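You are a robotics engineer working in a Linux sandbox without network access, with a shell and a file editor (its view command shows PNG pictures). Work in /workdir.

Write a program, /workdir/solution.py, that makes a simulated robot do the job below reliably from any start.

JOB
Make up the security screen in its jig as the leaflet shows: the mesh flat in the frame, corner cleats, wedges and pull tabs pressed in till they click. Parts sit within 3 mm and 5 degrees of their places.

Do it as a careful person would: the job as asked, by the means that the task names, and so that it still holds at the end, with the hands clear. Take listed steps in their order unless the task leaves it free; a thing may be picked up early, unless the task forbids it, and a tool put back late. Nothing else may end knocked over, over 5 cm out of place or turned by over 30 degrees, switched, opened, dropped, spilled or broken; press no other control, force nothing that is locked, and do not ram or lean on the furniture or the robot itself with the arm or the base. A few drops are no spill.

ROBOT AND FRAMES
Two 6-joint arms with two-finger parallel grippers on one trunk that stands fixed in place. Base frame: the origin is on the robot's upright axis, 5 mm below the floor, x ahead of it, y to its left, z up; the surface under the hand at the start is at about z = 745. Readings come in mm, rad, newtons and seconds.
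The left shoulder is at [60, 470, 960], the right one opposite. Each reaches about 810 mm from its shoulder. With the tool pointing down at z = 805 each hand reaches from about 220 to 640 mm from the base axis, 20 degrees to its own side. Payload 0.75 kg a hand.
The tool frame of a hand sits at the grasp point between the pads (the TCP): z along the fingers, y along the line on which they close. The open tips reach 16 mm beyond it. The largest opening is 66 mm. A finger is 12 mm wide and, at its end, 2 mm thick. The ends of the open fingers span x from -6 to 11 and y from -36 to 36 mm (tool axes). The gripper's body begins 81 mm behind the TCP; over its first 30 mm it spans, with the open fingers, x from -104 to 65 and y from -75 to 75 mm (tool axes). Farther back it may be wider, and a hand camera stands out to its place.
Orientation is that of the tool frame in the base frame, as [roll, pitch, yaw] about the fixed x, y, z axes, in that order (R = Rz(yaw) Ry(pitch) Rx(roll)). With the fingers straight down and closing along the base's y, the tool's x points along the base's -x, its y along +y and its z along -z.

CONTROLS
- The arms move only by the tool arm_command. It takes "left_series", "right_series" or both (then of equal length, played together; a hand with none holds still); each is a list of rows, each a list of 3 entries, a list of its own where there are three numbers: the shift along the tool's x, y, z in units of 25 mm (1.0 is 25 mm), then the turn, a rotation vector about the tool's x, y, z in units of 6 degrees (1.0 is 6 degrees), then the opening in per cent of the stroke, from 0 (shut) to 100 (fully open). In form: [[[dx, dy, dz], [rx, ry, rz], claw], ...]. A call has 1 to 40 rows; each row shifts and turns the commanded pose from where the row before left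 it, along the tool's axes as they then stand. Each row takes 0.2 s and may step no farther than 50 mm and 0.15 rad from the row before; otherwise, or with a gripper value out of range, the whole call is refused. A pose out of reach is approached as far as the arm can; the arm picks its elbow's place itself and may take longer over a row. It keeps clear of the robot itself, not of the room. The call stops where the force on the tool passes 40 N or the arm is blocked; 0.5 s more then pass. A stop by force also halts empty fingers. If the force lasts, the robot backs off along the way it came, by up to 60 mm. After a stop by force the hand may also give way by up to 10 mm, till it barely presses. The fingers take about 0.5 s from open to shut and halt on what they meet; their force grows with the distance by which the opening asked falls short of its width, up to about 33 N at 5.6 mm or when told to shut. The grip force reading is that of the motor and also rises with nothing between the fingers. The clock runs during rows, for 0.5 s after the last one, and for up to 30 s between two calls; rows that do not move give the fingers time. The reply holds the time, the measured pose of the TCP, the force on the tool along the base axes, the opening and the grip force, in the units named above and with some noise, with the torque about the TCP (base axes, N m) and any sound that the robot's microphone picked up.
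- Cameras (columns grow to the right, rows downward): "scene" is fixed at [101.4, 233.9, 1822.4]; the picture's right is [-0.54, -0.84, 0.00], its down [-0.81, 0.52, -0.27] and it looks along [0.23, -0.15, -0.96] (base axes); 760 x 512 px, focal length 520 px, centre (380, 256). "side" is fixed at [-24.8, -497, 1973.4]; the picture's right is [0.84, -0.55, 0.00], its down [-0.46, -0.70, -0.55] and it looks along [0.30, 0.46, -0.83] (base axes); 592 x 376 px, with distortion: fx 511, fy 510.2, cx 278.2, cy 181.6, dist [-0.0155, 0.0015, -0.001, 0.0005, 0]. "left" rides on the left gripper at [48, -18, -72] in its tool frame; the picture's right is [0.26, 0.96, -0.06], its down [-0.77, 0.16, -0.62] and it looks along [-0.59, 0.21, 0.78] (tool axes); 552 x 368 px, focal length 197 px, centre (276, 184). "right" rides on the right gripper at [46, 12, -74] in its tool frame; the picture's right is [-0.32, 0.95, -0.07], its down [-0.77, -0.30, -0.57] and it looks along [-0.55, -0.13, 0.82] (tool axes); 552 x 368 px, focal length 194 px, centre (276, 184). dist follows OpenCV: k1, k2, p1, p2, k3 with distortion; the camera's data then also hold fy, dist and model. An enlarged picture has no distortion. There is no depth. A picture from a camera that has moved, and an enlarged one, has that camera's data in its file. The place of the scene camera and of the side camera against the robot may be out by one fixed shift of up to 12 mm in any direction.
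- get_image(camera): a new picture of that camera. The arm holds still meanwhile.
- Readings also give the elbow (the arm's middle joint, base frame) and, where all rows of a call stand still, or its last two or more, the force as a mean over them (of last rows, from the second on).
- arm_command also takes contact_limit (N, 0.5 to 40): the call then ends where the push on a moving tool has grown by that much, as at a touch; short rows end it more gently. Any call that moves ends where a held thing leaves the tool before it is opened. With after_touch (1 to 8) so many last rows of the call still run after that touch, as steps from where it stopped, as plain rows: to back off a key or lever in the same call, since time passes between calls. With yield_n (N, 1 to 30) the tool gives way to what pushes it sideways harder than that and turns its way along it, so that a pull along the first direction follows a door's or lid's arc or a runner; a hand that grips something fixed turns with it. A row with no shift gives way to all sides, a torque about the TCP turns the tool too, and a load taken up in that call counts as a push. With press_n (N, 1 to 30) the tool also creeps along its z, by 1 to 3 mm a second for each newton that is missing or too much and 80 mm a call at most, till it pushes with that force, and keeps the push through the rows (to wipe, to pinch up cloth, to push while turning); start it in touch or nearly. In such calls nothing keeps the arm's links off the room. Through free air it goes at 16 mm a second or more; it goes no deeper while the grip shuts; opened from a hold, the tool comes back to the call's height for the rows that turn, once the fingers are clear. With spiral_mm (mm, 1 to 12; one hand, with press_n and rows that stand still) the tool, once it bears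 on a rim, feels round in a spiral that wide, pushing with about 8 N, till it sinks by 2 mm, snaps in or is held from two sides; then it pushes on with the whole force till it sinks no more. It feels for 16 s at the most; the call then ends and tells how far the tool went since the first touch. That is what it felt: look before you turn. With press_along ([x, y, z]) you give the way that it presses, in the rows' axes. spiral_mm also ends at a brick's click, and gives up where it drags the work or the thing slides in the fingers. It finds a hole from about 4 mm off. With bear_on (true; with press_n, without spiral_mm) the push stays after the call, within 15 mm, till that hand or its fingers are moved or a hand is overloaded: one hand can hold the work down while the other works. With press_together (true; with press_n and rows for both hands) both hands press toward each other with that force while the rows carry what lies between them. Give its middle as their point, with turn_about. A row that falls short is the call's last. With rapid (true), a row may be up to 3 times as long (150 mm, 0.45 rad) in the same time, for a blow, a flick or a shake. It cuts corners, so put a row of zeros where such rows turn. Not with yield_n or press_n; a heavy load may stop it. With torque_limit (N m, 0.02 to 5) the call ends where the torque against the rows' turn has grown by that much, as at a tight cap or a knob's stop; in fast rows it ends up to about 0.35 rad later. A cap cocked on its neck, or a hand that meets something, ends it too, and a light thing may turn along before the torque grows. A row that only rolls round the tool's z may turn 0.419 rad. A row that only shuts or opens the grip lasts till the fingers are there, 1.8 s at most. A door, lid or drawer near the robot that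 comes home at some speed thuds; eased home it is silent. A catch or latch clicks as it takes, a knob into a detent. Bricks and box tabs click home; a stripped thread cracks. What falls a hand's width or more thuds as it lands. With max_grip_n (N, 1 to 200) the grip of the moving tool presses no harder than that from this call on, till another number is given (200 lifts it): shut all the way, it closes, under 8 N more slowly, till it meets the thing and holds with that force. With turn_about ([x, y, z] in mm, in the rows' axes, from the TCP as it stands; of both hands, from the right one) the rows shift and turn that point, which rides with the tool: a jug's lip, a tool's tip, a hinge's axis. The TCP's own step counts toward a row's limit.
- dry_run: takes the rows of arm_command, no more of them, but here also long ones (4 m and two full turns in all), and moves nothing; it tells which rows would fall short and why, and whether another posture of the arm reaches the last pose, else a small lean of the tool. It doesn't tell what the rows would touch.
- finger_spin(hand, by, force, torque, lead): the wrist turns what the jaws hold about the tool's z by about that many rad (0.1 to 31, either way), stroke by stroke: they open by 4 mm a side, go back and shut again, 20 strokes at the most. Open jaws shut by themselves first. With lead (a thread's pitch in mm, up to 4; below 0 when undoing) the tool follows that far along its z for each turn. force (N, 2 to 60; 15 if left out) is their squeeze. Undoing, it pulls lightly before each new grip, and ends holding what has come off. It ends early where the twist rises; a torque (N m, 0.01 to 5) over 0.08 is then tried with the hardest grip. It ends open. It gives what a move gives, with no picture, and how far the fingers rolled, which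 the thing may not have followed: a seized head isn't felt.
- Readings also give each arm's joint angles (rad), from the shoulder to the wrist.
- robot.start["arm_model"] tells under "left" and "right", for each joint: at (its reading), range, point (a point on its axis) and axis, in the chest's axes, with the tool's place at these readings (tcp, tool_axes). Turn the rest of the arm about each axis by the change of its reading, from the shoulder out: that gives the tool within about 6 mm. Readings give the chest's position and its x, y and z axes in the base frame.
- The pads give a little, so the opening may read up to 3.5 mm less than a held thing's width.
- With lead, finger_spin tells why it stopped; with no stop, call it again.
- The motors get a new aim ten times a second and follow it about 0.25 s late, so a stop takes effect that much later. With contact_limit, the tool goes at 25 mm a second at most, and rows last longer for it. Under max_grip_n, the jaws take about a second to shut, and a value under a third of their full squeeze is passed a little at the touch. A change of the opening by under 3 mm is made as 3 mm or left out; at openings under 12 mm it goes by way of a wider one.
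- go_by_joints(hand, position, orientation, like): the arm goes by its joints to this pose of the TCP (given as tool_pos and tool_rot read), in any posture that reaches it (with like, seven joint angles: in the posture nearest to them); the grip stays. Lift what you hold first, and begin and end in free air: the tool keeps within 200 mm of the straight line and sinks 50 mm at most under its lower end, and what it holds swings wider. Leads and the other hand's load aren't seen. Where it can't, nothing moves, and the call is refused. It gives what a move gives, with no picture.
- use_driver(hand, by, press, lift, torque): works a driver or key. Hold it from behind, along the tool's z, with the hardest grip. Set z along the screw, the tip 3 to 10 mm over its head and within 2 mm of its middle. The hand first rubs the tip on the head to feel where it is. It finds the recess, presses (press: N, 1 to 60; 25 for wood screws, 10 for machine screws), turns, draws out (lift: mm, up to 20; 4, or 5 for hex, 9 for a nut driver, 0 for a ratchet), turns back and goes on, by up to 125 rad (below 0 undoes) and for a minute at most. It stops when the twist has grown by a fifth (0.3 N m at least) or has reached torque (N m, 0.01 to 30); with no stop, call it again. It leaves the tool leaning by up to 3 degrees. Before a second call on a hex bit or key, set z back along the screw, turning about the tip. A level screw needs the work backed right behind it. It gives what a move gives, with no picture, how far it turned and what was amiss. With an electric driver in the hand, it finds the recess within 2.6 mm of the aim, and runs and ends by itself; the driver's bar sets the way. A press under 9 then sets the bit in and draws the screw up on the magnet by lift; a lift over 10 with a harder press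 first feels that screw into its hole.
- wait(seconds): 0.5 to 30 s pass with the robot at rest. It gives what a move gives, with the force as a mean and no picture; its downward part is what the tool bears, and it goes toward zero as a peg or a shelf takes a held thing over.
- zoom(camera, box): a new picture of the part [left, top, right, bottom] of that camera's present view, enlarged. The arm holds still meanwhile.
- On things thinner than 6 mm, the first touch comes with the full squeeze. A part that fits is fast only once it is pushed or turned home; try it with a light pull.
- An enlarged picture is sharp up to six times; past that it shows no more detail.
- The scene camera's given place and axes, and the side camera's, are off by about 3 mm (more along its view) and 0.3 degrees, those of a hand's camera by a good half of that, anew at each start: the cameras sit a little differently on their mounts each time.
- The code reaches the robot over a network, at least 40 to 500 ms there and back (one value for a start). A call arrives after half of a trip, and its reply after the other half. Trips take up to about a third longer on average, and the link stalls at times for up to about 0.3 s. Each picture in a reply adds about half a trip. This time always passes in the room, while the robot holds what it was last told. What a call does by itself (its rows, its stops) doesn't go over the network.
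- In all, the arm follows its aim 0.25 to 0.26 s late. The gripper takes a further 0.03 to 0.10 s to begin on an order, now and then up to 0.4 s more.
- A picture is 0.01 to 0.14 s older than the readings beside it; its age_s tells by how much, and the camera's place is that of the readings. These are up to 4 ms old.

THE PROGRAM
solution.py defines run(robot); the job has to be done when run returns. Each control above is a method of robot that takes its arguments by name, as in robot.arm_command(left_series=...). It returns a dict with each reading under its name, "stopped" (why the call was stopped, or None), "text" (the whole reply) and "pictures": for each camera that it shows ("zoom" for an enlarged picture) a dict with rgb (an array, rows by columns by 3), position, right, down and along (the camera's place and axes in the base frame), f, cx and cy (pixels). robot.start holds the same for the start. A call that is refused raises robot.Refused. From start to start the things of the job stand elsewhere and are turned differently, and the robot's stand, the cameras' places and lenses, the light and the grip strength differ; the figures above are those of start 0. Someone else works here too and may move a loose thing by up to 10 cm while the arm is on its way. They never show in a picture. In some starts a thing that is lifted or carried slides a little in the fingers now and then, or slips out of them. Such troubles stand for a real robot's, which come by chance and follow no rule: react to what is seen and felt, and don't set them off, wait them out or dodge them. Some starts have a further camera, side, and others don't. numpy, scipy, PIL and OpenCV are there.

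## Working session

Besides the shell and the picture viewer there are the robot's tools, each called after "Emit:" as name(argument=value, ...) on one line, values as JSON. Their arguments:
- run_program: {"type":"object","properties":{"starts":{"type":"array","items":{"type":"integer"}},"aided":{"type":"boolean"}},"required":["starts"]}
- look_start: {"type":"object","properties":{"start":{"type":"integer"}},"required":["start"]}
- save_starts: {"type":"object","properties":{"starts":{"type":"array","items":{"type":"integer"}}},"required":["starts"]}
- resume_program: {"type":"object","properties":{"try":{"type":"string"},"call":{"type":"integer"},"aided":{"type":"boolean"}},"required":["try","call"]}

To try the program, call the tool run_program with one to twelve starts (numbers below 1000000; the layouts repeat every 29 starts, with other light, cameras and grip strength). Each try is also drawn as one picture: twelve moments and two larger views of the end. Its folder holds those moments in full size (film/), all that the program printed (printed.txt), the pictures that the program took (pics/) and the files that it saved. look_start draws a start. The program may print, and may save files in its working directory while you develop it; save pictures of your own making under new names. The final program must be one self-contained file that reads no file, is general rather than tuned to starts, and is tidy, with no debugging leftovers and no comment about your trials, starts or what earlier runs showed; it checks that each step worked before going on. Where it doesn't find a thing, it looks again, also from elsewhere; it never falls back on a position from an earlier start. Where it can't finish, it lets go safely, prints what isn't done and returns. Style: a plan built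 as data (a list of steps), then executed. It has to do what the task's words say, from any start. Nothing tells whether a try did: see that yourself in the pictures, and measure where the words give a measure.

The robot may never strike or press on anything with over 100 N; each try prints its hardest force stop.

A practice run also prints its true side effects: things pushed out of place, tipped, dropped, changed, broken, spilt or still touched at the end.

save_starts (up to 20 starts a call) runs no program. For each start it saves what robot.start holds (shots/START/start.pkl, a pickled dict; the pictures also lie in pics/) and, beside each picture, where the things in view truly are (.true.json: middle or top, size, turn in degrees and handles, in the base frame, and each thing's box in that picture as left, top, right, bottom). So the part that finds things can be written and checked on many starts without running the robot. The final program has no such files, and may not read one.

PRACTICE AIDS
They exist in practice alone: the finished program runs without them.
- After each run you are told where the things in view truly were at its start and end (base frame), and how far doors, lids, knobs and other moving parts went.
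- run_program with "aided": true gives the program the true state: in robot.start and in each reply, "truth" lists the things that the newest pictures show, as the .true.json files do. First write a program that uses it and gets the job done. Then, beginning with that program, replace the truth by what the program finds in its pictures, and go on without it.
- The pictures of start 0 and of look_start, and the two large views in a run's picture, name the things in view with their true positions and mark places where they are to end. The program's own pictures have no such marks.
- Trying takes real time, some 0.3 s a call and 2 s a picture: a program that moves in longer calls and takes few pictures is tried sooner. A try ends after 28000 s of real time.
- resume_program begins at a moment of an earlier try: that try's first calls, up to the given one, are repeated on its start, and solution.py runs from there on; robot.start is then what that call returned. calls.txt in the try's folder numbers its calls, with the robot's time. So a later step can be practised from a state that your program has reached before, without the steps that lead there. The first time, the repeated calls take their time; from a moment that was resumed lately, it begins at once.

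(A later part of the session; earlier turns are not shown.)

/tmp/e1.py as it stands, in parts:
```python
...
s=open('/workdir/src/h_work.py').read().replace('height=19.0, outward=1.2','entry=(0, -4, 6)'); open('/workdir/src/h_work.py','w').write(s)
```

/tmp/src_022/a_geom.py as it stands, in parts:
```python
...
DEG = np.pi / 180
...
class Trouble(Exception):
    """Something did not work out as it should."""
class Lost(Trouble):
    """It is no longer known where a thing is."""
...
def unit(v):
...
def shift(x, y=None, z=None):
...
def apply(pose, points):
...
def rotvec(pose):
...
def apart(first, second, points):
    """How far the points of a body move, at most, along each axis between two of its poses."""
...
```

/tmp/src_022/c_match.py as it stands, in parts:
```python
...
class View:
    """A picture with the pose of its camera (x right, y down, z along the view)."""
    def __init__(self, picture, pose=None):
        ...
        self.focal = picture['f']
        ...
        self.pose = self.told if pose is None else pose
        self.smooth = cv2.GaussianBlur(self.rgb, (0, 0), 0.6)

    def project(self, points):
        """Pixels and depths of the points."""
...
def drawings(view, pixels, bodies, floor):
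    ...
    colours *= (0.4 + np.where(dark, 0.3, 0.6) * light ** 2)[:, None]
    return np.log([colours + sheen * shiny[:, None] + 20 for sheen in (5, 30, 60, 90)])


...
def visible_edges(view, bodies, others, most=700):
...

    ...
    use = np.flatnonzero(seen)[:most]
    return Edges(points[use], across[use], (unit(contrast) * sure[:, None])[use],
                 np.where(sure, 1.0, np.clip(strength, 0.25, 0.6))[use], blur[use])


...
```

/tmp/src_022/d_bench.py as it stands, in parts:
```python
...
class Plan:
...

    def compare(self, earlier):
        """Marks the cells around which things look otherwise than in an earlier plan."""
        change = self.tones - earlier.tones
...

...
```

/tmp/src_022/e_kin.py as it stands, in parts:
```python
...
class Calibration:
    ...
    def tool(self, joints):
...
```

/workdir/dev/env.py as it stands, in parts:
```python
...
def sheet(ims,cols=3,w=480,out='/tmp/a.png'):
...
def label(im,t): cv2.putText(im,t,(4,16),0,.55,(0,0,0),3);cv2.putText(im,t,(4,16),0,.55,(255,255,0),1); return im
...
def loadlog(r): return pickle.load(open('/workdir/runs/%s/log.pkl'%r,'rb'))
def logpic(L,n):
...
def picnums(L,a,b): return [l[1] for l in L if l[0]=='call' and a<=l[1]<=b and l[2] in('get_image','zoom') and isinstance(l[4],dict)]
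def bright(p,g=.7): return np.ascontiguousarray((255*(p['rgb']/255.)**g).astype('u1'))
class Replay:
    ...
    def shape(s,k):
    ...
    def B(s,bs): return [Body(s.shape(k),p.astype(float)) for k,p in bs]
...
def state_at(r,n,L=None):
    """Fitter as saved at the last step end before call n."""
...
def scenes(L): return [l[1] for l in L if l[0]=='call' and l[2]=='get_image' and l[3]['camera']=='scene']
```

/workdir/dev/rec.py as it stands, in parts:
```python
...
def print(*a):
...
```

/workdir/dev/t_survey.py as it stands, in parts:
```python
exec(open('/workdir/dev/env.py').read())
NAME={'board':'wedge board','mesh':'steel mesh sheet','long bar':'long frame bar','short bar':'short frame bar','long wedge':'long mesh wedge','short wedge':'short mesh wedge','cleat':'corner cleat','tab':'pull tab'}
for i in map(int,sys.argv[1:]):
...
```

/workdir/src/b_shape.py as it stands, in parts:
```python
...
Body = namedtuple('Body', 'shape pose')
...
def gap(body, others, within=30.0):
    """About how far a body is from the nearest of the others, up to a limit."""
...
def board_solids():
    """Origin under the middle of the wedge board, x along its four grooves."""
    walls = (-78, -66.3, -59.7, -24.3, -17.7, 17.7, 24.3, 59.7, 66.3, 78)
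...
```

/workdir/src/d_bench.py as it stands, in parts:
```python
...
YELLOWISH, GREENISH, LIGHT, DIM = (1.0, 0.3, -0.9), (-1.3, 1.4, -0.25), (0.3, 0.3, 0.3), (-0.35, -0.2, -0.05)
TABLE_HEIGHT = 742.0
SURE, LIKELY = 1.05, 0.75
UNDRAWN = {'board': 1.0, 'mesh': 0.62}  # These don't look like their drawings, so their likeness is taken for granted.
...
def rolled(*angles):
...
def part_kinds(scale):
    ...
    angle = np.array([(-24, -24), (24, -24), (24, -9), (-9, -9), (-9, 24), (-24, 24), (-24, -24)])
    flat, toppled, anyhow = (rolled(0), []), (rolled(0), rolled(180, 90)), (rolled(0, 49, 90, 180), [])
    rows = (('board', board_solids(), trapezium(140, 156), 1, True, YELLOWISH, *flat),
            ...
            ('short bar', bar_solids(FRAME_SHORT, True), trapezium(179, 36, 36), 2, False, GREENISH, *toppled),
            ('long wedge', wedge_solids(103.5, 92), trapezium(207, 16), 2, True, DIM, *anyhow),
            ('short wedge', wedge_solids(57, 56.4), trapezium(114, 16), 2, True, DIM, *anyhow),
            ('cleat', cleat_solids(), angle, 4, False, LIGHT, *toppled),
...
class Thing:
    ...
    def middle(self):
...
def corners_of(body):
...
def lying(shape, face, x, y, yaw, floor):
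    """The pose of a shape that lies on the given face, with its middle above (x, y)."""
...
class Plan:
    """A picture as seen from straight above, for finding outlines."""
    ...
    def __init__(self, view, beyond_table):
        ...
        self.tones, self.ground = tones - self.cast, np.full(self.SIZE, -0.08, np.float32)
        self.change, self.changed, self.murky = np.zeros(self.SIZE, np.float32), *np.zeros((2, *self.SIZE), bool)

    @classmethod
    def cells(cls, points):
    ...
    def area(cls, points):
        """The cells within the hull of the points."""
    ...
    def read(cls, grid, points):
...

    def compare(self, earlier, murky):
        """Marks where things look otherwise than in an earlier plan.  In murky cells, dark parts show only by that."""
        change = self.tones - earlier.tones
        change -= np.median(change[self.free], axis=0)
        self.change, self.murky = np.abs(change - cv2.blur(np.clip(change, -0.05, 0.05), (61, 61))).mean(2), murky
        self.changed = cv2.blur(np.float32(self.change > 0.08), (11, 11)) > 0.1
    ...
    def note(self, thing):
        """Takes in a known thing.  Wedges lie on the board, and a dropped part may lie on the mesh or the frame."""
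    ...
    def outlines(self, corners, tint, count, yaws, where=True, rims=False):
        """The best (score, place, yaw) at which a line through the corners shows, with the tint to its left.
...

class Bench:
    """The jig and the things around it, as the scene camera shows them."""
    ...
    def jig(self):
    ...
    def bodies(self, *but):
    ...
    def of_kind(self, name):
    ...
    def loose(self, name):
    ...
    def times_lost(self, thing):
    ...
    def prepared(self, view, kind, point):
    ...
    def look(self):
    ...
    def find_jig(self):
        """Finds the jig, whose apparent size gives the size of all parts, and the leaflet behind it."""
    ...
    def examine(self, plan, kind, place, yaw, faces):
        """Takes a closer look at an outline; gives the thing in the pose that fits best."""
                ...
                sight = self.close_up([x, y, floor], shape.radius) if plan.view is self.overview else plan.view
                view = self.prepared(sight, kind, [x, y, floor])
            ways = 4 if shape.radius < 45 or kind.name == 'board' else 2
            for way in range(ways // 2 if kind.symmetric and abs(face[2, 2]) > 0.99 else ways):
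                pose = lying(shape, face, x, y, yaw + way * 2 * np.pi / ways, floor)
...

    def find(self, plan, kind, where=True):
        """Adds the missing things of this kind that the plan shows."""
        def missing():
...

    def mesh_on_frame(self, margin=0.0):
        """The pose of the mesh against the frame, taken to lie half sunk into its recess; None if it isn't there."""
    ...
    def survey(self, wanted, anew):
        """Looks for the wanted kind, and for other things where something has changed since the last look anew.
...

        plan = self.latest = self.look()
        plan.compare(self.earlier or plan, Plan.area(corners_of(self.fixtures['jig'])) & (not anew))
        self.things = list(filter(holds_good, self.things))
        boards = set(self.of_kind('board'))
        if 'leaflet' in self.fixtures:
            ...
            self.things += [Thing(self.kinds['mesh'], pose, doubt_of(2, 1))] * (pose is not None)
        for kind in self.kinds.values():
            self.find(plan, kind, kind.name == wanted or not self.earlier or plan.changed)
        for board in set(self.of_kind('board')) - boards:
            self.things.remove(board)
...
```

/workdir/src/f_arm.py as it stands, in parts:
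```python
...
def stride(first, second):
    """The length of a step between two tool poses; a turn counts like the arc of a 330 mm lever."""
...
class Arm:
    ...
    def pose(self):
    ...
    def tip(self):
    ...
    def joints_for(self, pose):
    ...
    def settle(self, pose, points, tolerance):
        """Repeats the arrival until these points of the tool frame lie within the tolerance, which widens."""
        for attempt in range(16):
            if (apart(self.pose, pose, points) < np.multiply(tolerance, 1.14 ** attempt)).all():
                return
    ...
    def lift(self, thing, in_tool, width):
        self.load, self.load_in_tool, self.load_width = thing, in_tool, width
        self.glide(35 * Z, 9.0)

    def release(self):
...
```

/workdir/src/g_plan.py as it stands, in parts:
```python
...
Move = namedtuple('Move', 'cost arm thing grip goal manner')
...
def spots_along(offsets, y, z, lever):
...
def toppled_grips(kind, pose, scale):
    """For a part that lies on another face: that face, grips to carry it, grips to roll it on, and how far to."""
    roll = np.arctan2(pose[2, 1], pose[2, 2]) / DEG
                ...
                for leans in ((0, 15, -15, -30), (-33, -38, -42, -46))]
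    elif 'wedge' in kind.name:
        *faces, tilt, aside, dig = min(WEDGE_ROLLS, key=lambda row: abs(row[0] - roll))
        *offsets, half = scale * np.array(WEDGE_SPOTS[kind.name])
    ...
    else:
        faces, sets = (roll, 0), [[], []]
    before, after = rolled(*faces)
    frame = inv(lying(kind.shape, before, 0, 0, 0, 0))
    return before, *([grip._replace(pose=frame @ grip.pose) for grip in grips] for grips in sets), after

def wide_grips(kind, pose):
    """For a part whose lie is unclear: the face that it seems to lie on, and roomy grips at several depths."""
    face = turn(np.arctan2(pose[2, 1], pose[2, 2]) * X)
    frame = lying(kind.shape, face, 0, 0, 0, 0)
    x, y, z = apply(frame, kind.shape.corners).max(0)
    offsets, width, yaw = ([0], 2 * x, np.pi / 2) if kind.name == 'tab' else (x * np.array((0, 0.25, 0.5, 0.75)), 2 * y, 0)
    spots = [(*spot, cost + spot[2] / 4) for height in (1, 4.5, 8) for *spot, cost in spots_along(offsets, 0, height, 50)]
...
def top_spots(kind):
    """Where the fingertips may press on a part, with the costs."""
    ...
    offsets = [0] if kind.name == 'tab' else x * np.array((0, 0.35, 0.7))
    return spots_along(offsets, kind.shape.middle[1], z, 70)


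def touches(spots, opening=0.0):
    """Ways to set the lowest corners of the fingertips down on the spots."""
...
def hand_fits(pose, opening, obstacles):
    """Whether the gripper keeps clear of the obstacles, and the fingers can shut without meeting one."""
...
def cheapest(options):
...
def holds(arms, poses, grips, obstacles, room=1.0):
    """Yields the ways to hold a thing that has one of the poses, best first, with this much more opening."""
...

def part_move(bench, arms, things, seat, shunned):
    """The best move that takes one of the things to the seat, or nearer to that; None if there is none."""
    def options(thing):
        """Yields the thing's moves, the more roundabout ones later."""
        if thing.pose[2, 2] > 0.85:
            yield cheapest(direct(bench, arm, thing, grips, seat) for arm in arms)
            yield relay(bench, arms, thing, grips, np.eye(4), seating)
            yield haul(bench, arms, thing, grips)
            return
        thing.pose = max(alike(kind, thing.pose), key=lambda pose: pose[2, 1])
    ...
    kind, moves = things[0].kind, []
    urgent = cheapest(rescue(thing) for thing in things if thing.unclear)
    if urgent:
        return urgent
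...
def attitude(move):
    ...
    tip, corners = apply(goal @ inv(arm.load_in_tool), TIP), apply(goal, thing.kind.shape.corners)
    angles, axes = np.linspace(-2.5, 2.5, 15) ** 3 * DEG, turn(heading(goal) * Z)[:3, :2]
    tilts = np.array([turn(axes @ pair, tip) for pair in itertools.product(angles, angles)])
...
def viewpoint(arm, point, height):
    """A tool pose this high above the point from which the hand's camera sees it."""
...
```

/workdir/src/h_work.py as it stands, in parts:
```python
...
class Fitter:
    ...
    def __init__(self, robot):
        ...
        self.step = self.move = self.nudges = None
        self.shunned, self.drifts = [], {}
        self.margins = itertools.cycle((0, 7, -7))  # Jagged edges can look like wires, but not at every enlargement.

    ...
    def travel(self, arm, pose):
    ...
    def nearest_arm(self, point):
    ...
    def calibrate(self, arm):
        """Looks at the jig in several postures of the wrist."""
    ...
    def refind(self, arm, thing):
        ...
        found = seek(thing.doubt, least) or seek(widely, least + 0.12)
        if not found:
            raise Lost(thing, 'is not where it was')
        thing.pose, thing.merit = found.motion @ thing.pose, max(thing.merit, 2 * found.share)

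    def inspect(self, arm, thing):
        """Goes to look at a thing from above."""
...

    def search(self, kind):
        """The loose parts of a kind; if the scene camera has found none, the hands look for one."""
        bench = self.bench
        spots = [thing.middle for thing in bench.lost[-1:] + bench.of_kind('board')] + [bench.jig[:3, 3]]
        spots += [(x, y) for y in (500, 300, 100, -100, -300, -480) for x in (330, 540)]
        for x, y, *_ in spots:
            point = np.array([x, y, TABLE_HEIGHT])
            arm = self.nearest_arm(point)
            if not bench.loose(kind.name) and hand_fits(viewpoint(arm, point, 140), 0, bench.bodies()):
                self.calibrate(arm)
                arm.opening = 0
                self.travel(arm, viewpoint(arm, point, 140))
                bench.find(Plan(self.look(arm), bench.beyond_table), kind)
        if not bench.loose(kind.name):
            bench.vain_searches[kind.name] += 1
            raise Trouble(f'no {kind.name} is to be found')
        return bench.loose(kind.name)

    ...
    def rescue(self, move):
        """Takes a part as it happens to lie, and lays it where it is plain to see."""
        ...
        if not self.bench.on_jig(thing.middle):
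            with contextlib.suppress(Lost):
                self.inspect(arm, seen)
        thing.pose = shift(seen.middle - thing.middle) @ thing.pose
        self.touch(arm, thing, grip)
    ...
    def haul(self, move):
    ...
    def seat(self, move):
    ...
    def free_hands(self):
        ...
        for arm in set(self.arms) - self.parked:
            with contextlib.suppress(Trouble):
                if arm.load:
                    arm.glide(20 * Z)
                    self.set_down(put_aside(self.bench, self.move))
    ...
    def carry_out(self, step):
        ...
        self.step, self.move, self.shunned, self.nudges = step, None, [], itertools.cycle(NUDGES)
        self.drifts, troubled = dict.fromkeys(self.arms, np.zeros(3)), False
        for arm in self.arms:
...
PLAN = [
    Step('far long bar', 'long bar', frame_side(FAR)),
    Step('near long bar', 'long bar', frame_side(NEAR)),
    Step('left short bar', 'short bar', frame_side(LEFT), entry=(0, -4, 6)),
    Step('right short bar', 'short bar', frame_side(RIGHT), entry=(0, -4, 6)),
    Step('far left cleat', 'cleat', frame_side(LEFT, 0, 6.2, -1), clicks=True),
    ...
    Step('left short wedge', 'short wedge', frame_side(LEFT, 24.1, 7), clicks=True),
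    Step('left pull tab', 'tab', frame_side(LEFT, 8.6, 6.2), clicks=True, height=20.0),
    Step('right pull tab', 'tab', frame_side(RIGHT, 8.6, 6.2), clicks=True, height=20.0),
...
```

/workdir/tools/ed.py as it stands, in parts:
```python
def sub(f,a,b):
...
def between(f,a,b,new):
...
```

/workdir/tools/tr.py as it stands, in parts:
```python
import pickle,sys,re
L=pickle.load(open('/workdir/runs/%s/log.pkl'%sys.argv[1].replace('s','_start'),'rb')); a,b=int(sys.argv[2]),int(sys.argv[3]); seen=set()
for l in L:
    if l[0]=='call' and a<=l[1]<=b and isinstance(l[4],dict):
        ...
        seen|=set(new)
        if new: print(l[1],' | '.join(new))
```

```bash
cd /workdir && cat > /tmp/v.py <<'EOF'
exec(open('/workdir/dev/env.py').read())
ims=[]
for r in (58,65):
    L=loadlog('023_start%d'%r); f=state_at('',200,L); b=f.bench; n=scenes(L)[1]; p=Plan(View(logpic(L,n)),b.beyond_table)
    im=np.uint8(np.clip(np.exp(p.tones+p.cast)*1.2-20,0,255)); im[b.beyond_table,0]=np.minimum(im[b.beyond_table,0],195)+60
    ims.append(np.ascontiguousarray(im[::-1,::-1]))
    print(r,' '.join('%s%d(%d,%d)'%(''.join(w[0] for w in t.kind.name.split()),100*t.merit,*t.middle[:2]) for t in b.things))
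sheet(ims,2,640)
EOF
python3 /tmp/v.py; python3 tools/show.py 023_start58 0 30 m | cut -c1-90 | head -16;  python3 tools/show.py 023_start65 0 300 n | grep -v watch_load | cut -c1-140 | head -32
```

```text
58 m120(514,-202) sb147(355,412) sb76(489,495) lw147(347,-235) lw150(388,-231) sw144(463,-70) sw158(305,-239) c180(278,163) c172(215,385) c182(282,566) c182(243,72) t171(283,-12) t163(285,-76) b166(326,-237) lb100(517,104)
65 m125(595,-319) lb178(625,-38) lb177(728,371) sb174(533,332) sb164(463,273) lw150(493,-347) lw143(448,-345) sw112(346,-187) sw96(304,-354) c182(372,318) c183(373,197) c187(381,76) c181(451,418) t151(496,170) t110(356,-73) b156(425,-344)
6    survey.find_jig 0.71/341 [ 4.9  7.8 25.8 -0.  -0.  -0.1]
6    survey.find_jig 0.71/342 [-0.  0.  0. -0. -0.  0.]
8    find.examine 0.33/142 [ 7.2  2.6 -0.   0.   0.2 -2.5]
8    find.examine 0.24/102 [-3.7 -6.2 -0.   0.6  0.1 -2.6]
9    find.examine 0.62/245 [-2.4 -3.8 -0.1  0.3 -0.9 -1.7]
10    find.examine 0.50/206 [ 1.3 -0.8 -0.  -0.1  0.2 -0.6]
10    find.examine 0.27/109 [ 0.9  0.1 -0.  -0.1  0.3 -0.6]
11    find.examine 0.51/201 [-2.  -0.2 -0.   0.2 -0.5 -2.3]
11    find.examine 0.36/143 [-6.9 -4.7  0.  -0.3  0.7 -2.3]
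12    find.examine 0.13/44 [  1.9   1.9  -0.5  -7.8 -14.7  -0.7]
12    find.examine 0.10/39 [-1.2 -4.5  1.6  3.3  6.5 -0.4]
13    find.examine 0.18/74 [13.5  1.6 -0.5 -1.3  2.3 -4.2]
13    find.examine 0.35/123 [  6.1   0.7  -1.5   1.4 -12.   -4.4]
14    find.examine 0.39/155 [ 5.5 -4.5 -0.  -0.1  0.2 -6.7]
14    find.examine 0.14/57 [-1.3 -1.  -0.   0.  -0.   0.2]
15    find.examine 0.09/34 [-1.5  3.4 -0.  -0.  -0.   0.5]
0 STEP 0 far long bar
35    survey lb1.8[603 248 749] lb1.8[728 371 749]
54    pick w 38.4 in hand [ 0.5  0.   1.1  0.4  0.2 -0.1]
60    lower [-0.7  1.  -0.1  0.5  0.3 -0.1]
62    relay left cost 9.9 at [-21.3  19.2   4.3] z [28.  0.] to [489.3 -19.  762.3]
84    pick w 38.4 in hand [  2.9   1.4   5.3 -14.4  -1.7   0.8]
95    lower [  0.5  -2.3   6.1 -16.4  -0.4  -0.2]
97    press 6.0 False
101    review True [  1.   -4.7   3.2 -12.6   0.    0.2] TRUE d[ 5 -2  0] tilt 12 vs 13
101    seat right cost 6.1 at [-55.4  19.2   9.3] z [ 28. -13.] off [  1.   -4.7   3.2 -12.6   0.    0.2] click False
109    pick w 38.8 in hand [-0.3  0.1 -0.9 -2.  -0.5  0. ]
114    lower [-0.5 -0.5 -0.6  0.1  0.4 -0. ]
116    relay right cost 13.5 at [-40.5  19.2   6.9] z [35. -5.] to [534.6 -35.6 762.3]
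126    pick w 39.1 in hand [  0.4  -1.6  -4.9 -12.2   8.8  -1.1]
148    lower [  3.1  -2.7   3.1 -10.   -0.8   0.1]
150    press 6.0 False
154    review True [-0.1  0.3 -0.2 -0.1 -0.1 -0.1] TRUE d[ 5 -2 -1] tilt 0 vs 0
154    seat right cost 6.3 at [-55.4  19.2   9.3] z [ 28. -13.] off [-0.1  0.3 -0.2 -0.1 -0.1 -0.1] click False
154 STEP 1 near long bar
156    survey lb1.8[728 371 749]
159    inspect [-412.4  243.6   10.1  -19.8    2.4  -11.1]
181   ! touch the left arm does not come to rest where it should
181   ! haul the left arm does not come to rest where it should
181 PRINT near long bar: the left arm does not come to rest where it should
187    survey lb1.7[798 403 749]
190    inspect [-450.5  308.2  -14.6   -0.1    0.   -11.9]
190 PRINT near long bar: no hand can take the long bar as it lies
195    survey lb1.7[798 403 749]
198    inspect [-450.1  308.4  -14.1   -0.1    0.1  -11.9]
198 PRINT near long bar: no hand can take the long bar as it lies
203    survey lb1.7[798 403 749]
206    inspect [-449.7  308.4  -14.1   -0.1    0.   -11.9]
```

View /tmp/a.png

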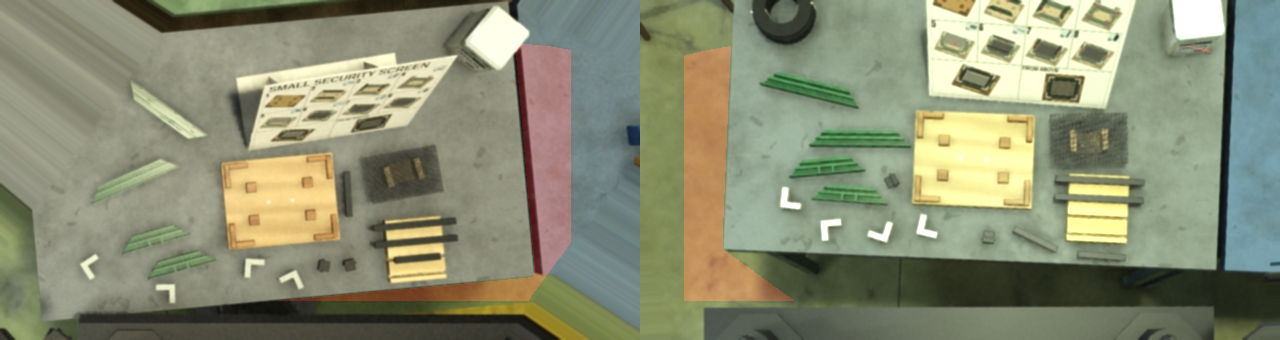

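```bash
cd /workdir && python3 tools/show.py 023_start65 159 170 v | cut -c1-120; python3 tools/tr.py 023s65 156 187 'long frame' | cut -c1-100; python3 tools/show.py 023_start63 50 300 n | grep -v watch_load | cut -c1-140 | head -18;  python3 tools/tr.py 023s63 62 110 'long frame' | cut -c1-100 | tail -9; sed -n '1,/^class Calibration/p' src/e_kin.py
```

```text
160 arrive [-11.1   1.1  59.4  -0.2  -3.4  -0.2] lag [  4   5 -51   2  16  -2]
162 arrive [-6.7  1.9 75.5 -0.4 -4.6  0.2] lag [  3  14 -72   1  31   0]
163 arrive [-8.4  0.6 72.1 -0.4 -4.1  0.1] lag [  5  24 -93   1  40  -1]
164 arrive [-8.7  1.6 71.7 -0.3 -3.7 -0.1] lag [  4 -10 -15   0  -2   2]
165 arrive [-7.9  0.3 74.6 -0.5 -4.1  0.1] lag [  5   0 -35   0   8   5]
166 arrive [-4.9  0.7 77.8 -0.6 -5.3  0.2] lag [  5  16 -80   2  39   1]
167 arrive [-7.1  1.5 77.  -0.4 -4.6 -0.1] lag [  4  14 -67   1  22  -2]
168 arrive [-5.7  0.5 78.1 -0.6 -5.2  0.2] lag [   5   36 -116    4   54   -2]
170 arrive [-6.8  0.4 75.3 -0.4 -4.4  0.3] lag [  6  -7 -23  -1   3   9]
156 736 372 748 y-104 t0 740-755 | 631 -41 761 y87 t0 753-768
158 741 375 748 y-104 t0 740-755
159 799 401 748 y-104 t0 740-755
160 806 404 748 y-105 t0 740-755
53    lower [-0.7  1.   0.3  0.  -0.   0.3]
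55    relay left cost 4.7 at [-19.5  17.5   3.7] z [20.  0.] to [474.7 -33.8 767.1]
76 arm_command stopped in row 4 (right hand): the held thing left the tool; the commanded pose is now the measured one ['stopped in row 4 (r
76   ! pick the long bar slipped out of the fingers
76   ! seat the long bar slipped out of the fingers
76 PRINT far long bar: the long bar slipped out of the fingers
104    survey lb1.6[506 219 749] lb1.1[468 -36 762]
112   ! pick the right arm did not get where it was sent
112   ! seat the right arm did not get where it was sent
112 PRINT far long bar: the right arm did not get where it was sent
133    survey lb1.1[470 -36 774]/42 lb1.6[506 219 749]
136    inspect [ 89.6 127.8  13.7  45.1  36.6  72.2]
136 PRINT far long bar: no hand can take the long bar as it lies
156    survey lb1.4[469 -40 774]/53 lb1.6[506 219 749]
159    inspect [ 89.8 128.2  13.5  45.2  36.5  72.3]
159 PRINT far long bar: no hand can take the long bar as it lies
178    survey lb1.5[469 -40 774]/53 lb1.6[506 219 749]
181    inspect [ 89.7 128.5  13.9  45.2  36.4  72.4]
62 473 -35 764 y-20 t0 757-771 | 505 220 746 y79 t0 739-752
75 473 -36 764 y-20 t0 757-771
76 469 -39 764 y-18 t0 757-771
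# ---------------------------------------------------------------- kinematics

UPPER_ARM, CRANK, FOREARM, HAND = 305.85, 0.196, 300.0, 199.75
JOINT_LOW = np.array([-2.9, -1.7, 0.25, -2.9, 0.2, -2.9])
JOINT_HIGH = np.array([2.9, 1.168, 2.64, 2.9, 2.09, 2.9])
DOWN = np.diag([-1.0, 1, -1, 1])
PLINTH_CORNER = (160, 590, 819)
HAND_BALLS = np.array([(x, side * y, z, radius) for side in SIDES
                       for x, y, z, radius in ((4, 35, -86, 62), (-103, 19, -117, 35), (1, 38, -41, 49))])


def chain(side, joints):
    """The tool pose, and the twist about the tool's origin that each joint makes."""
    pose, origins, axes = shift(SHOULDERS[side]), [], []
    angles = joints + np.array([0, CRANK, -CRANK, 0, 0, 0])
    for angle, axis, length in zip(angles, (Z, Y, Y, Z, Y, Z), (0, UPPER_ARM, FOREARM, 0, 0, HAND)):
        origins.append(pose[:3, 3])
        axes.append(pose[:3, :3] @ axis)
        pose = pose @ turn(angle * axis) @ shift(length * Z)
    return pose, np.c_[np.cross(axes, pose[:3, 3] - origins), axes].T


def joints_of(side, poses):
    """The joint angles for one or many tool poses; the elbow is straight where they are out of reach."""
    wrist = poses[..., :3, 3] - HAND * poses[..., :3, 2] - SHOULDERS[side]
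    x, y, z = np.moveaxis(wrist, -1, 0)
    cosine = (x * x + y * y + z * z - UPPER_ARM ** 2 - FOREARM ** 2) / (2 * UPPER_ARM * FOREARM)
    waist, bend = np.arctan2(y, x), np.arccos(np.clip(cosine, -1, 1))
    lean = np.arctan2(np.hypot(x, y), z) - np.arctan2(FOREARM * np.sin(bend), UPPER_ARM + FOREARM * np.cos(bend))
    forearm = Rotation.from_euler('ZY', np.stack([waist, lean + bend], -1)).as_matrix()
    hand = np.swapaxes(forearm, -1, -2) @ poses[..., :3, :3]
    return np.stack([waist, lean - CRANK, bend + CRANK, np.arctan2(hand[..., 1, 2], hand[..., 0, 2]),
                     np.arccos(np.clip(hand[..., 2, 2], -1, 1)), np.arctan2(hand[..., 2, 1], -hand[..., 2, 0])], -1)


def plinth_room(side, joints):
    """How far the hand is from where the robot would hold it back from its plinth, for many sets of joint angles."""
    waist, shoulder, elbow = joints.T[:3]
    upper, fore = (Rotation.from_euler('ZY', np.c_[waist, shoulder + bend]) for bend in (CRANK, elbow))
    wrist = SHOULDERS[side] + upper.apply(UPPER_ARM * Z) + fore.apply(FOREARM * Z)
    hand = fore.as_matrix() @ Rotation.from_euler('ZYZ', joints[:, 3:]).as_matrix()
    centres = wrist[:, None] + (HAND_BALLS[:, :3] + HAND * Z) @ hand.transpose(0, 2, 1)
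    return (np.linalg.norm(np.maximum(np.abs(centres) - PLINTH_CORNER, 0), axis=2) - HAND_BALLS[:, 3]).min(1)


class Calibration:
```

```bash
cd /workdir && python3 tools/show.py 023_start63 70 78 c | cut -c1-120;python3 tools/show.py 023_start63 105 113 cv | cut -c1-120;  python3 tools/show.py 023_start65 157 162 cm | cut -c1-120; cat > /tmp/v.py <<'EOF'
exec(open('/workdir/dev/env.py').read())
ims=[]
L=loadlog('023_start63')
for n in picnums(L,66,75)[-1:]+picnums(L,105,112)[-1:]+[136]: ims.append(label(bright(logpic(L,n)),str(n)))
sheet(ims,3,450)
EOF
python3 /tmp/v.py
```

```text
71 arrive.arrive.follow r 4 165.8 [460.7, -29.1, 790.2] F [1.7, 1.0, 2.5] w 46.0
73 arrive.arrive.follow r 5 168.7 [461.2, -29.0, 789.9] F [1.0, 1.4, 3.1] w 46.0
74 glide.glide.follow r 3 170.2 [461.1, -29.7, 771.2] F [0.5, 1.3, 1.5] w 46.0
75 new.pick.grip r 2 171.8 [460.9, -30.0, 771.1] F [-1.8, -2.1, 2.1] w 34.8
76 arm_command stopped in row 4 (right hand): the held thing left the tool; the commanded pose is now the measured one [
76 glide.glide.follow r 4 174.3 [458.9, -30.8, 801.5] F [-1.1, -2.7, 0.6] w 0.0
77 free_hands.release.follow r 2 175.6 [459.4, -29.9, 803.1] F [3.6, 6.0, -3.3] w 7.9
78 glide.glide.follow r 4 177.3 [459.0, -30.7, 829.3] F [1.3, -0.3, -3.6] w 7.9
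106 arrive.arrive.follow r 40 239.8 [467.2, -43.6, 817.7] F [-0.9, -0.6, 2.3] w 46.0
107 arrive.arrive.follow r 1 241.0 [465.2, -41.8, 811.2] F [0.6, 0.1, 1.4] w 46.0
107 arrive [ 0.9 -1.3 -1.3 -0.1 -0.2  0.1] lag [ 6 -7 -8  5  3  0]
109 arrive.arrive.follow r 15 245.9 [417.7, -89.2, 873.6] F [4.7, 4.3, -1.1] w 46.0
109 arrive [-51.2 -60.1  76.2  10.8  -9.6   0.7] lag [  4  11 -78   3  43   1]
110 arrive.arrive.follow r 6 248.1 [417.2, -90.2, 876.7] F [-2.6, -4.3, 0.7] w 46.0
110 arrive [-51.8 -61.1  79.3  10.6  -9.1   0.6] lag [  6  -9 -20   0   5   4]
111 arrive.arrive.follow r 6 250.2 [418.8, -88.6, 881.1] F [-1.6, -2.4, 0.2] w 46.0
111 arrive [-50.3 -59.5  83.6  11.1 -10.    0.4] lag [  5 -35  36   3 -22   3]
112 arrive.arrive.follow r 6 252.5 [419.2, -87.6, 883.0] F [-5.5, -6.6, 0.2] w 46.0
113 free_hands.release.follow r 2 253.8 [417.8, -87.4, 870.9] F [8.1, 7.8, -1.5] w 54.0
158 arrive.arrive.follow l 27 331.9 [660.6, 382.3, 809.2] F [1.8, 0.2, 2.0] w 66.1
159    refind.learn 0.32/88 [ 2.4 -0.2  4.9 -1.9 -9.9  0. ]
159    refind.learn 0.86/114 [ 6.8 -3.1 26.1  5.2 19.2  0. ]
160 arrive.arrive.follow l 34 340.8 [728.1, 367.6, 881.3] F [-8.1, 0.6, 0.1] w 0.0
162 arrive.arrive.follow l 7 344.2 [732.5, 368.3, 880.4] F [-3.0, -0.2, -0.3] w 0.0
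```

View /tmp/a.png

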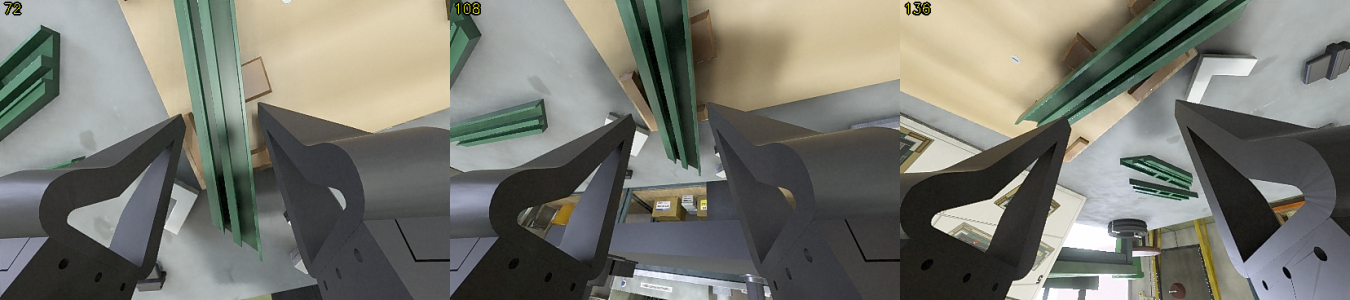

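```bash
cd /workdir && cat > /tmp/e4.py <<'EOF'
exec(open('/workdir/tools/ed.py').read())
# glare
sub('c_match.py','''        self.smooth = cv2.GaussianBlur(self.rgb, (0, 0), 0.6)
''','''        self.smooth = cv2.GaussianBlur(self.rgb, (0, 0), 0.6)
        self.glaring = False  # In glare, a dark part may look lighter than what it lies on.
''')
sub('c_match.py','(unit(contrast) * sure[:, None])[use],','(unit(contrast) * sure[:, None])[use] * (not view.glaring),')
sub('c_match.py','for sheen in (5, 30, 60, 90)])','for sheen in (5, 30, 60, 90, 130, 180)])')
sub('d_bench.py','''                view = self.prepared(sight, kind, [x, y, floor])
''','''                view = self.prepared(sight, kind, [x, y, floor])
                view.glaring = kind.tint == GREENISH and plan.read(plan.tones, place).mean() > -0.1
''')
between('d_bench.py','    def find(self, plan','    def mesh_on_frame','''    def missing(self, kind):
        return len(self.of_kind(kind.name)) < kind.count

    def candidates(self, plan, kind, where):
        """Adds the missing things of this kind that the plan shows beyond doubt; gives the doubtful ones."""
        for thing in self.things:
            plan.note(thing)
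        doubtful, yaws = [], (0, np.pi * (2 - kind.symmetric))
        for score, place, yaw in plan.outlines(kind.outline, kind.tint, 12, yaws, where, kind.name not in UNDRAWN):
            if score > 0.4 and self.missing(kind) and plan.read(plan.free, place):
                thing = self.examine(plan, kind, place, yaw, kind.faces)
                if thing.merit < LIKELY and score > 0.7 and kind.rare_faces:
                    thing = self.examine(plan, kind, place, yaw, kind.faces + kind.rare_faces)
                telling = np.clip(score - 0.78, 0, 0.17) * (thing.unclear and plan.read(plan.murky, place))
                thing.merit += min(score, 1) - 0.8 + 5 * telling - 0.1 * self.times_lost(thing)
                if thing.merit >= SURE:
                    self.things.append(thing)
                    plan.note(thing)
                elif thing.merit > LIKELY - 0.1 * self.vain_searches[kind.name]:
                    doubtful.append(thing)
        return doubtful

    def fill_in(self, doubtful):
        """Takes the best of the doubtful things for those that are missing, unless another part lies there."""
        for thing in sorted(doubtful, key=lambda thing: -thing.merit):
            rivals = [other for other in self.things if not (other.seated or {thing.kind.name, other.kind.name} & {*UNDRAWN})]
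            if self.missing(thing.kind) and all(overlap(thing, other) < 0.4 for other in rivals):
                self.things.append(thing)

    def find(self, plan, wanted, elsewhere=False):
        """Looks for the wanted kind all over the plan, and for other missing things in the given cells."""
        doubtful = [thing for thing in self.loose(wanted) if thing.merit < SURE]
        self.things = [thing for thing in self.things if thing not in doubtful]
        for kind in self.kinds.values():
            where = kind.name == wanted or elsewhere
            found = self.candidates(plan, kind, where) if self.missing(kind) and np.any(where) else []
            if kind.name in UNDRAWN:
                self.fill_in(found)
            else:
                doubtful += found
        self.fill_in(doubtful)

''')
sub('d_bench.py','''class Bench:''','''def overlap(*things):
    """The share of the smaller of two things' footprints that lies within the other."""
    first, second = (Plan.area(corners_of(thing.body)) for thing in things)
    return (first & second).sum() / max(min(first.sum(), second.sum()), 1)


class Bench:''')
between('d_bench.py','        plan = self.latest = self.look()','        boards = set','''        plan, work = self.look(), Plan.area(corners_of(self.fixtures['jig']))
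        plan.compare(self.latest or plan)
        self.things, self.latest = list(filter(holds_good, self.things)), plan
        plan.compare(self.earlier or plan)
        plan.murky = work & (not anew)
''')
sub('d_bench.py','''        for kind in self.kinds.values():
            self.find(plan, kind, kind.name == wanted or not self.earlier or plan.changed)
''','''        self.find(plan, wanted, not self.earlier or plan.changed)
''')
sub('d_bench.py','''    def compare(self, earlier, murky):
        """Marks where things look otherwise than in an earlier plan.  In murky cells, dark parts show only by that."""''','''    def compare(self, earlier):
        """Marks the cells around which things look otherwise than in an earlier plan."""''')
sub('d_bench.py','self.change, self.murky = np.abs(change - cv2.blur(np.clip(change, -0.05, 0.05), (61, 61))).mean(2), murky','self.change = np.abs(change - cv2.blur(np.clip(change, -0.05, 0.05), (61, 61))).mean(2)')
sub('d_bench.py','''        self.change, self.changed, self.murky = np.zeros(self.SIZE, np.float32), *np.zeros((2, *self.SIZE), bool)
''','''        self.change, self.changed = np.zeros(self.SIZE, np.float32), np.zeros(self.SIZE, bool)
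        self.murky = np.zeros(self.SIZE, bool)  # Where dark parts show only as a change.
''')
sub('d_bench.py',"(rolled(0), rolled(180, 90)),","(rolled(0), rolled(180, 90, -90)),")
# hand search
between('h_work.py','    def search(self, kind):','        if not bench.loose(kind.name):\n            bench.vain','''    def search(self, kind):
        """The loose parts of a kind; unless the scene camera has made sure of one, the hands look for it."""
        bench = self.bench
        enough, self.searched = LIKELY - 1 if self.searched else SURE, True
        spots = [thing.middle for thing in bench.loose(kind.name) + bench.lost[-1:] + bench.of_kind('board')]
        spots += [bench.jig[:3, 3]] + [(x, y) for y in (500, 300, 100, -100, -300, -480) for x in (330, 540)]
        for x, y, *_ in spots:
            if any(thing.merit >= enough for thing in bench.loose(kind.name)):
                break
            point = np.array([x, y, TABLE_HEIGHT])
            arm = self.nearest_arm(point)
            if hand_fits(viewpoint(arm, point, 140), 0, bench.bodies()):
                self.calibrate(arm)
                arm.opening = 0
                self.travel(arm, viewpoint(arm, point, 140))
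                bench.find(Plan(self.look(arm), bench.beyond_table), kind.name)
''')
sub('h_work.py','LIKELY - 1 if self.searched','0 if self.searched')
sub('h_work.py','        self.shunned, self.drifts = [], {}\n','        self.shunned, self.drifts, self.searched = [], {}, False\n')
sub('h_work.py','self.drifts, troubled = dict.fromkeys(self.arms, np.zeros(3)), False','self.drifts, self.searched, troubled = dict.fromkeys(self.arms, np.zeros(3)), False, False')
sub('f_arm.py','''        self.load, self.load_in_tool, self.load_width = thing, in_tool, width
''','''        self.load, self.load_in_tool, self.load_width = thing, in_tool, width
        thing.merit, thing.unclear = max(thing.merit, SURE), False
''')
# stale plans
sub('h_work.py','''        if not found:
            raise Lost(thing, 'is not where it was')
        thing.pose, thing.merit = found.motion @ thing.pose, max(thing.merit, 2 * found.share)
''','''        if not found or np.linalg.norm(apply(found.motion, thing.middle) - thing.middle) > 22:
            raise Lost(thing, 'is not where it was')
        thing.pose, thing.merit = found.motion @ thing.pose, max(thing.merit, 2 * found.share)
        if np.linalg.norm(rotvec(found.motion)) > 20 * DEG:
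            raise Trouble(f'the {thing.kind.name} lies otherwise than it seemed to')
''')
sub('h_work.py','''            with contextlib.suppress(Lost):
                self.inspect(arm, seen)
''','''            with contextlib.suppress(Trouble):
                self.inspect(arm, seen)
''')
sub('f_arm.py','''        for attempt in range(16):
            if (apart(''','''        if stride(self.calibration.tool(self.joints_for(pose)), pose) > 8:
            raise Trouble(f'the {self.side} arm does not reach that far')
        for attempt in range(16):
            if (apart(''')
# tilted bars and cleats, far bars, attitude
sub('g_plan.py','''        if thing.pose[2, 2] > 0.85:
''','''        if thing.pose[2, 2] > 0.85 or kind.tint != DIM:
''')
sub('g_plan.py','yield haul(bench, arms, thing, grips)\n','yield haul(bench, arms, thing, grips) if thing.pose[2, 2] > 0.95 else rescue(thing)\n')
sub('g_plan.py','''    elif 'wedge' in kind.name:
        *faces''','''    else:
        *faces''')
sub('g_plan.py','''    else:
        faces, sets = (roll, 0), [[], []]
''','')
sub('g_plan.py','"""For a part that lies on another face: that face,','"""For a tab or wedge on its side: the face it lies on,')
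between('g_plan.py','def wide_grips','    x, y, z = apply(frame','''def wide_grips(kind, pose):
    """For a part that lies awry: how to lay it down, and roomy grips from above at several depths."""
    roll = np.arctan2(pose[2, 1], pose[2, 2]) / DEG
    before, face = rolled(roll, roll - np.clip(roll, -33, 33) * (kind.tint != DIM))
    frame = lying(kind.shape, before, 0, 0, 0, 0)
''')
sub('g_plan.py','''    return spots_along(offsets, kind.shape.middle[1], z, 70)
''','''    rims = [(a, y * share, z, cost + 3) for a, _, _, cost in spots_along(offsets, 0, z, 70) for share in (0.1, 0.85)]
    return spots_along(offsets, kind.shape.middle[1], z, 70) + rims * ('bar' in kind.name)
''')
sub('g_plan.py','''    angles, axes = np.linspace(-2.5''','''    tip[2] = corners[:, 2].min()
    angles, axes = np.linspace(-2.5''')
sub('g_plan.py','''def part_move(bench''','''def clearing(bench, arms, shape, seat):
    """A move that draws the mesh back on its rest, if it juts out over the way into this seat."""
    for mesh in bench.loose('mesh'):
        if min(gap(Body(shape, shift(height * Z) @ seat), [mesh.body]) for height in (0, 8)) < 7:
            hold = next(holds(arms, [mesh.pose], touches(top_spots(mesh.kind)[:1], 45), bench.bodies(mesh)), None)
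            away = shift(16 * unit((mesh.pose - seat)[:3, 3] * (1, 1, 0)))
            return hold and Move(hold.cost, hold.arm, mesh, hold.grip, away @ mesh.pose, 'haul')
    return None


def part_move(bench''')
sub('g_plan.py','''    urgent = cheapest(rescue(thing) for thing in things if thing.unclear)
''','''    urgent = (cheapest(rescue(thing) for thing in things if thing.unclear)
              or len(shunned) < 3 and clearing(bench, arms, kind.shape, seat))
''')
EOF
python3 /tmp/e4.py; cat >> dev/env.py <<'EOF'
class LogScene:
    """Serves a logged scene picture and the logged zooms that followed it."""
    def __init__(s,L,n):
        s.full=logpic(L,n); s.z=[]; s.hit=s.n=0
        for l in L:
            if l[0]=='call' and l[1]==n: s.truth=l[4].get('truth')
            if l[0]=='call' and l[1]>n:
                if l[2]!='zoom': break
                s.z.append((np.array(l[3]['box']),logpic(L,l[1])))
    def get_image(s,camera): return {'pictures':{'scene':s.full}}
    def zoom(s,camera,box):
        s.n+=1; l,t,r,b=box; m=.12*(r-l); C=[(B[2]-B[0],k) for k,(B,p) in enumerate(s.z) if B[0]<l+1.5*m and B[1]<t+m and B[2]>r-1.5*m and B[3]>b-m]
        if C: s.hit+=1; return {'pictures':{'zoom':s.z[min(C)[1]][1]}}
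        k=760/(r-l); p=dict(s.full); p.update(f=p['f']*k,cx=(p['cx']-l)*k,cy=(p['cy']-t)*k)
        p['rgb']=cv2.warpAffine(p['rgb'],np.array([[1/k,0,l+.5/k-.5],[0,1/k,t+.5/k-.5]]),(760,512),flags=cv2.WARP_INVERSE_MAP|cv2.INTER_CUBIC)
        return {'pictures':{'zoom':p}}
EOF
cat > dev/t_survey2.py <<'EOF'
exec(open('/workdir/dev/env.py').read())
NAME={'board':'wedge board','mesh':'steel mesh sheet','long bar':'long frame bar','short bar':'short frame bar','long wedge':'long mesh wedge','short wedge':'short mesh wedge','cleat':'corner cleat','tab':'pull tab'}
for a in sys.argv[1:]:
    L=loadlog(a.replace('s','_start')); S=scenes(L); r=LogScene(L,S[0]); b=Bench(r); b.find_jig(); r=b.robot=LogScene(L,S[1]); b.survey('long bar',True); out=''; E=[]
    for th in b.things:
        T=[t for t in r.truth if t['name']==NAME[th.kind.name]]; t=min(T,key=lambda t:np.linalg.norm(th.middle-t['centre'])) if T else dict(centre=th.middle,tilt=0); E.append((th,t,th.middle-t['centre']))
    m=np.median([e[2] for e in E],0)
    for th,t,e in E:
        bad=np.linalg.norm((e-m)[:2])>9 or abs(np.degrees(np.arccos(th.pose[2,2]))-t['tilt'])>8
        if th.merit<1.25 or bad or th.unclear: out+=' %s%s%d%s'%(''.join(w[0] for w in th.kind.name.split()),'?'*bool(th.unclear),100*th.merit,'BAD%s%d/%d'%((e-m).round(),np.degrees(np.arccos(th.pose[2,2])),t['tilt']) if bad else '')
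    g=min(gap(Body(b.kinds[s.kind].shape,shift(8*Z)@b.jig@shift((b.scale-1)*s.place[:3,3])@s.place),[t.body for t in b.of_kind('mesh')]) for s in PLAN[:4])
    print(a,'n',len(b.things),'zooms %d/%d'%(r.hit,r.n),'meshgap %.0f'%g,out,flush=True)
EOF
(python3 dev/t_survey2.py 023s58 023s59 023s60 023s61 023s62 023s63 >/tmp/p1.txt 2>&1 & python3 dev/t_survey2.py 023s64 023s65 023s66 023s68 023s70 023s71 > /tmp/p2.txt 2>&1; wait); cat /tmp/p1.txt /tmp/p2.txt
```

```text
023s58 n 15 zooms 27/27 meshgap 30  m120 lb113 b163BAD[9. 5. 3.]0/0
023s59 n 16 zooms 17/17 meshgap -1 
023s60 n 16 zooms 17/17 meshgap 30  b140BAD[ 17.   0. -10.]0/0
023s61 n 16 zooms 17/17 meshgap 10  m121 sb115 t122
023s62 n 16 zooms 17/17 meshgap 3 
023s63 n 16 zooms 17/17 meshgap 30  sb121
023s64 n 16 zooms 17/17 meshgap 30 
023s65 n 16 zooms 28/28 meshgap 30  sw112 t110 sw96
023s66 n 16 zooms 18/18 meshgap 30  t107 b160BAD[14.  1. -6.]0/0
023s68 n 16 zooms 17/17 meshgap 30  lb123 lb124 sb115
023s70 n 16 zooms 17/17 meshgap 30 
023s71 n 16 zooms 21/21 meshgap 30  sw118 b158BAD[-18.   4.   1.]0/0
```

```bash
cd /workdir && cat > /tmp/v.py <<'EOF'
exec(open('/workdir/dev/env.py').read())
_ex=Bench.examine
def ex(s,plan,kind,place,yaw,faces):
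    t=_ex(s,plan,kind,place,yaw,faces)
    if kind.name in K: print(kind.name,place,'%.0f'%(yaw/DEG),t.middle.round(),'%.2f'%t.merit,plan.read(plan.tones,place))
    return t
Bench.examine=ex
for a,K in(('60',['board']),('58',['long bar'])):
    L=loadlog('023_start'+a); S=scenes(L); r=LogScene(L,S[0]); b=Bench(r); b.find_jig(); r=b.robot=LogScene(L,S[1]); b.survey('long bar',True)
    print([(t['centre'],t['yaw']) for t in r.truth if K[0].split()[0] in t['name'] and 'wedge' != t['name'][-5:]])
    k=b.kinds[K[0]]; p=b.look(); print([('%.2f'%s,pl) for s,pl,y in p.outlines(k.outline,k.tint,5,(0,2*np.pi),True,True)])
EOF
python3 /tmp/v.py
```

```text
board [ 377.5 -287.5] 108 [ 365. -289.  750.] 1.41 [ 0.42  0.23 -0.  ]
board [ 364.61 -289.09] 109 [ 370. -287.  750.] 1.40 [-0.01 -0.16 -0.3 ]
[]
[('0.84', array([ 377.5, -287.5])), ('0.68', array([ 362.5, -292.5])), ('0.66', array([ 340., -300.])), ('0.52', array([ 392.5, -282.5])), ('0.48', array([687.5, 265. ]))]
long bar [297.5 320. ] 286 [299. 319. 749.] 1.01 [-0.11  0.07 -0.09]
long bar [502.5 470. ] 296 [502. 467. 749.] 1.35 [0.05 0.15 0.02]
long bar [ 387.5 -135. ] 60 [ 393. -127.  764.] -1.11 [-0.38 -0.39 -0.4 ]
long bar [ 362.5 -222.5] 100 [ 376. -218.  764.] -1.69 [0.47 0.36 0.11]
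long bar [337.5 460. ] 293 [342. 460. 749.] 0.76 [-0.1   0.06 -0.09]
long bar [ 447.5 -115. ] 47 [ 445. -110.  749.] -1.53 [-0.19 -0.19 -0.19]
long bar [ 395.  -232.5] 276 [ 397. -221.  763.] -0.46 [-0.13 -0.22 -0.43]
long bar [ 360. -130.] 52 [ 359. -135.  760.] -1.11 [-0.18 -0.18 -0.18]
long bar [ 402.5 -122.5] 50 [ 400. -123.  749.] -0.81 [-0.09 -0.09 -0.09]
long bar [ 330. -245.] 316 [ 332. -238.  765.] -2.36 [0.45 0.34 0.09]
long bar [ 347.5 -222.5] 249 [ 349. -212.  765.] -1.36 [-0.58 -0.62 -0.74]
long bar [327.5 350. ] 248 [325. 350. 749.] -1.08 [-0.06 -0.07 -0.05]
[([675.0, 393.0, 752.0], 54.0), ([510.0, 473.0, 752.0], -66.0)]
[('0.69', array([297.5, 320. ])), ('0.58', array([502.5, 470. ])), ('0.52', array([ 387.5, -135. ])), ('0.50', array([337.5, 460. ])), ('0.50', array([ 690. , -172.5]))]
```

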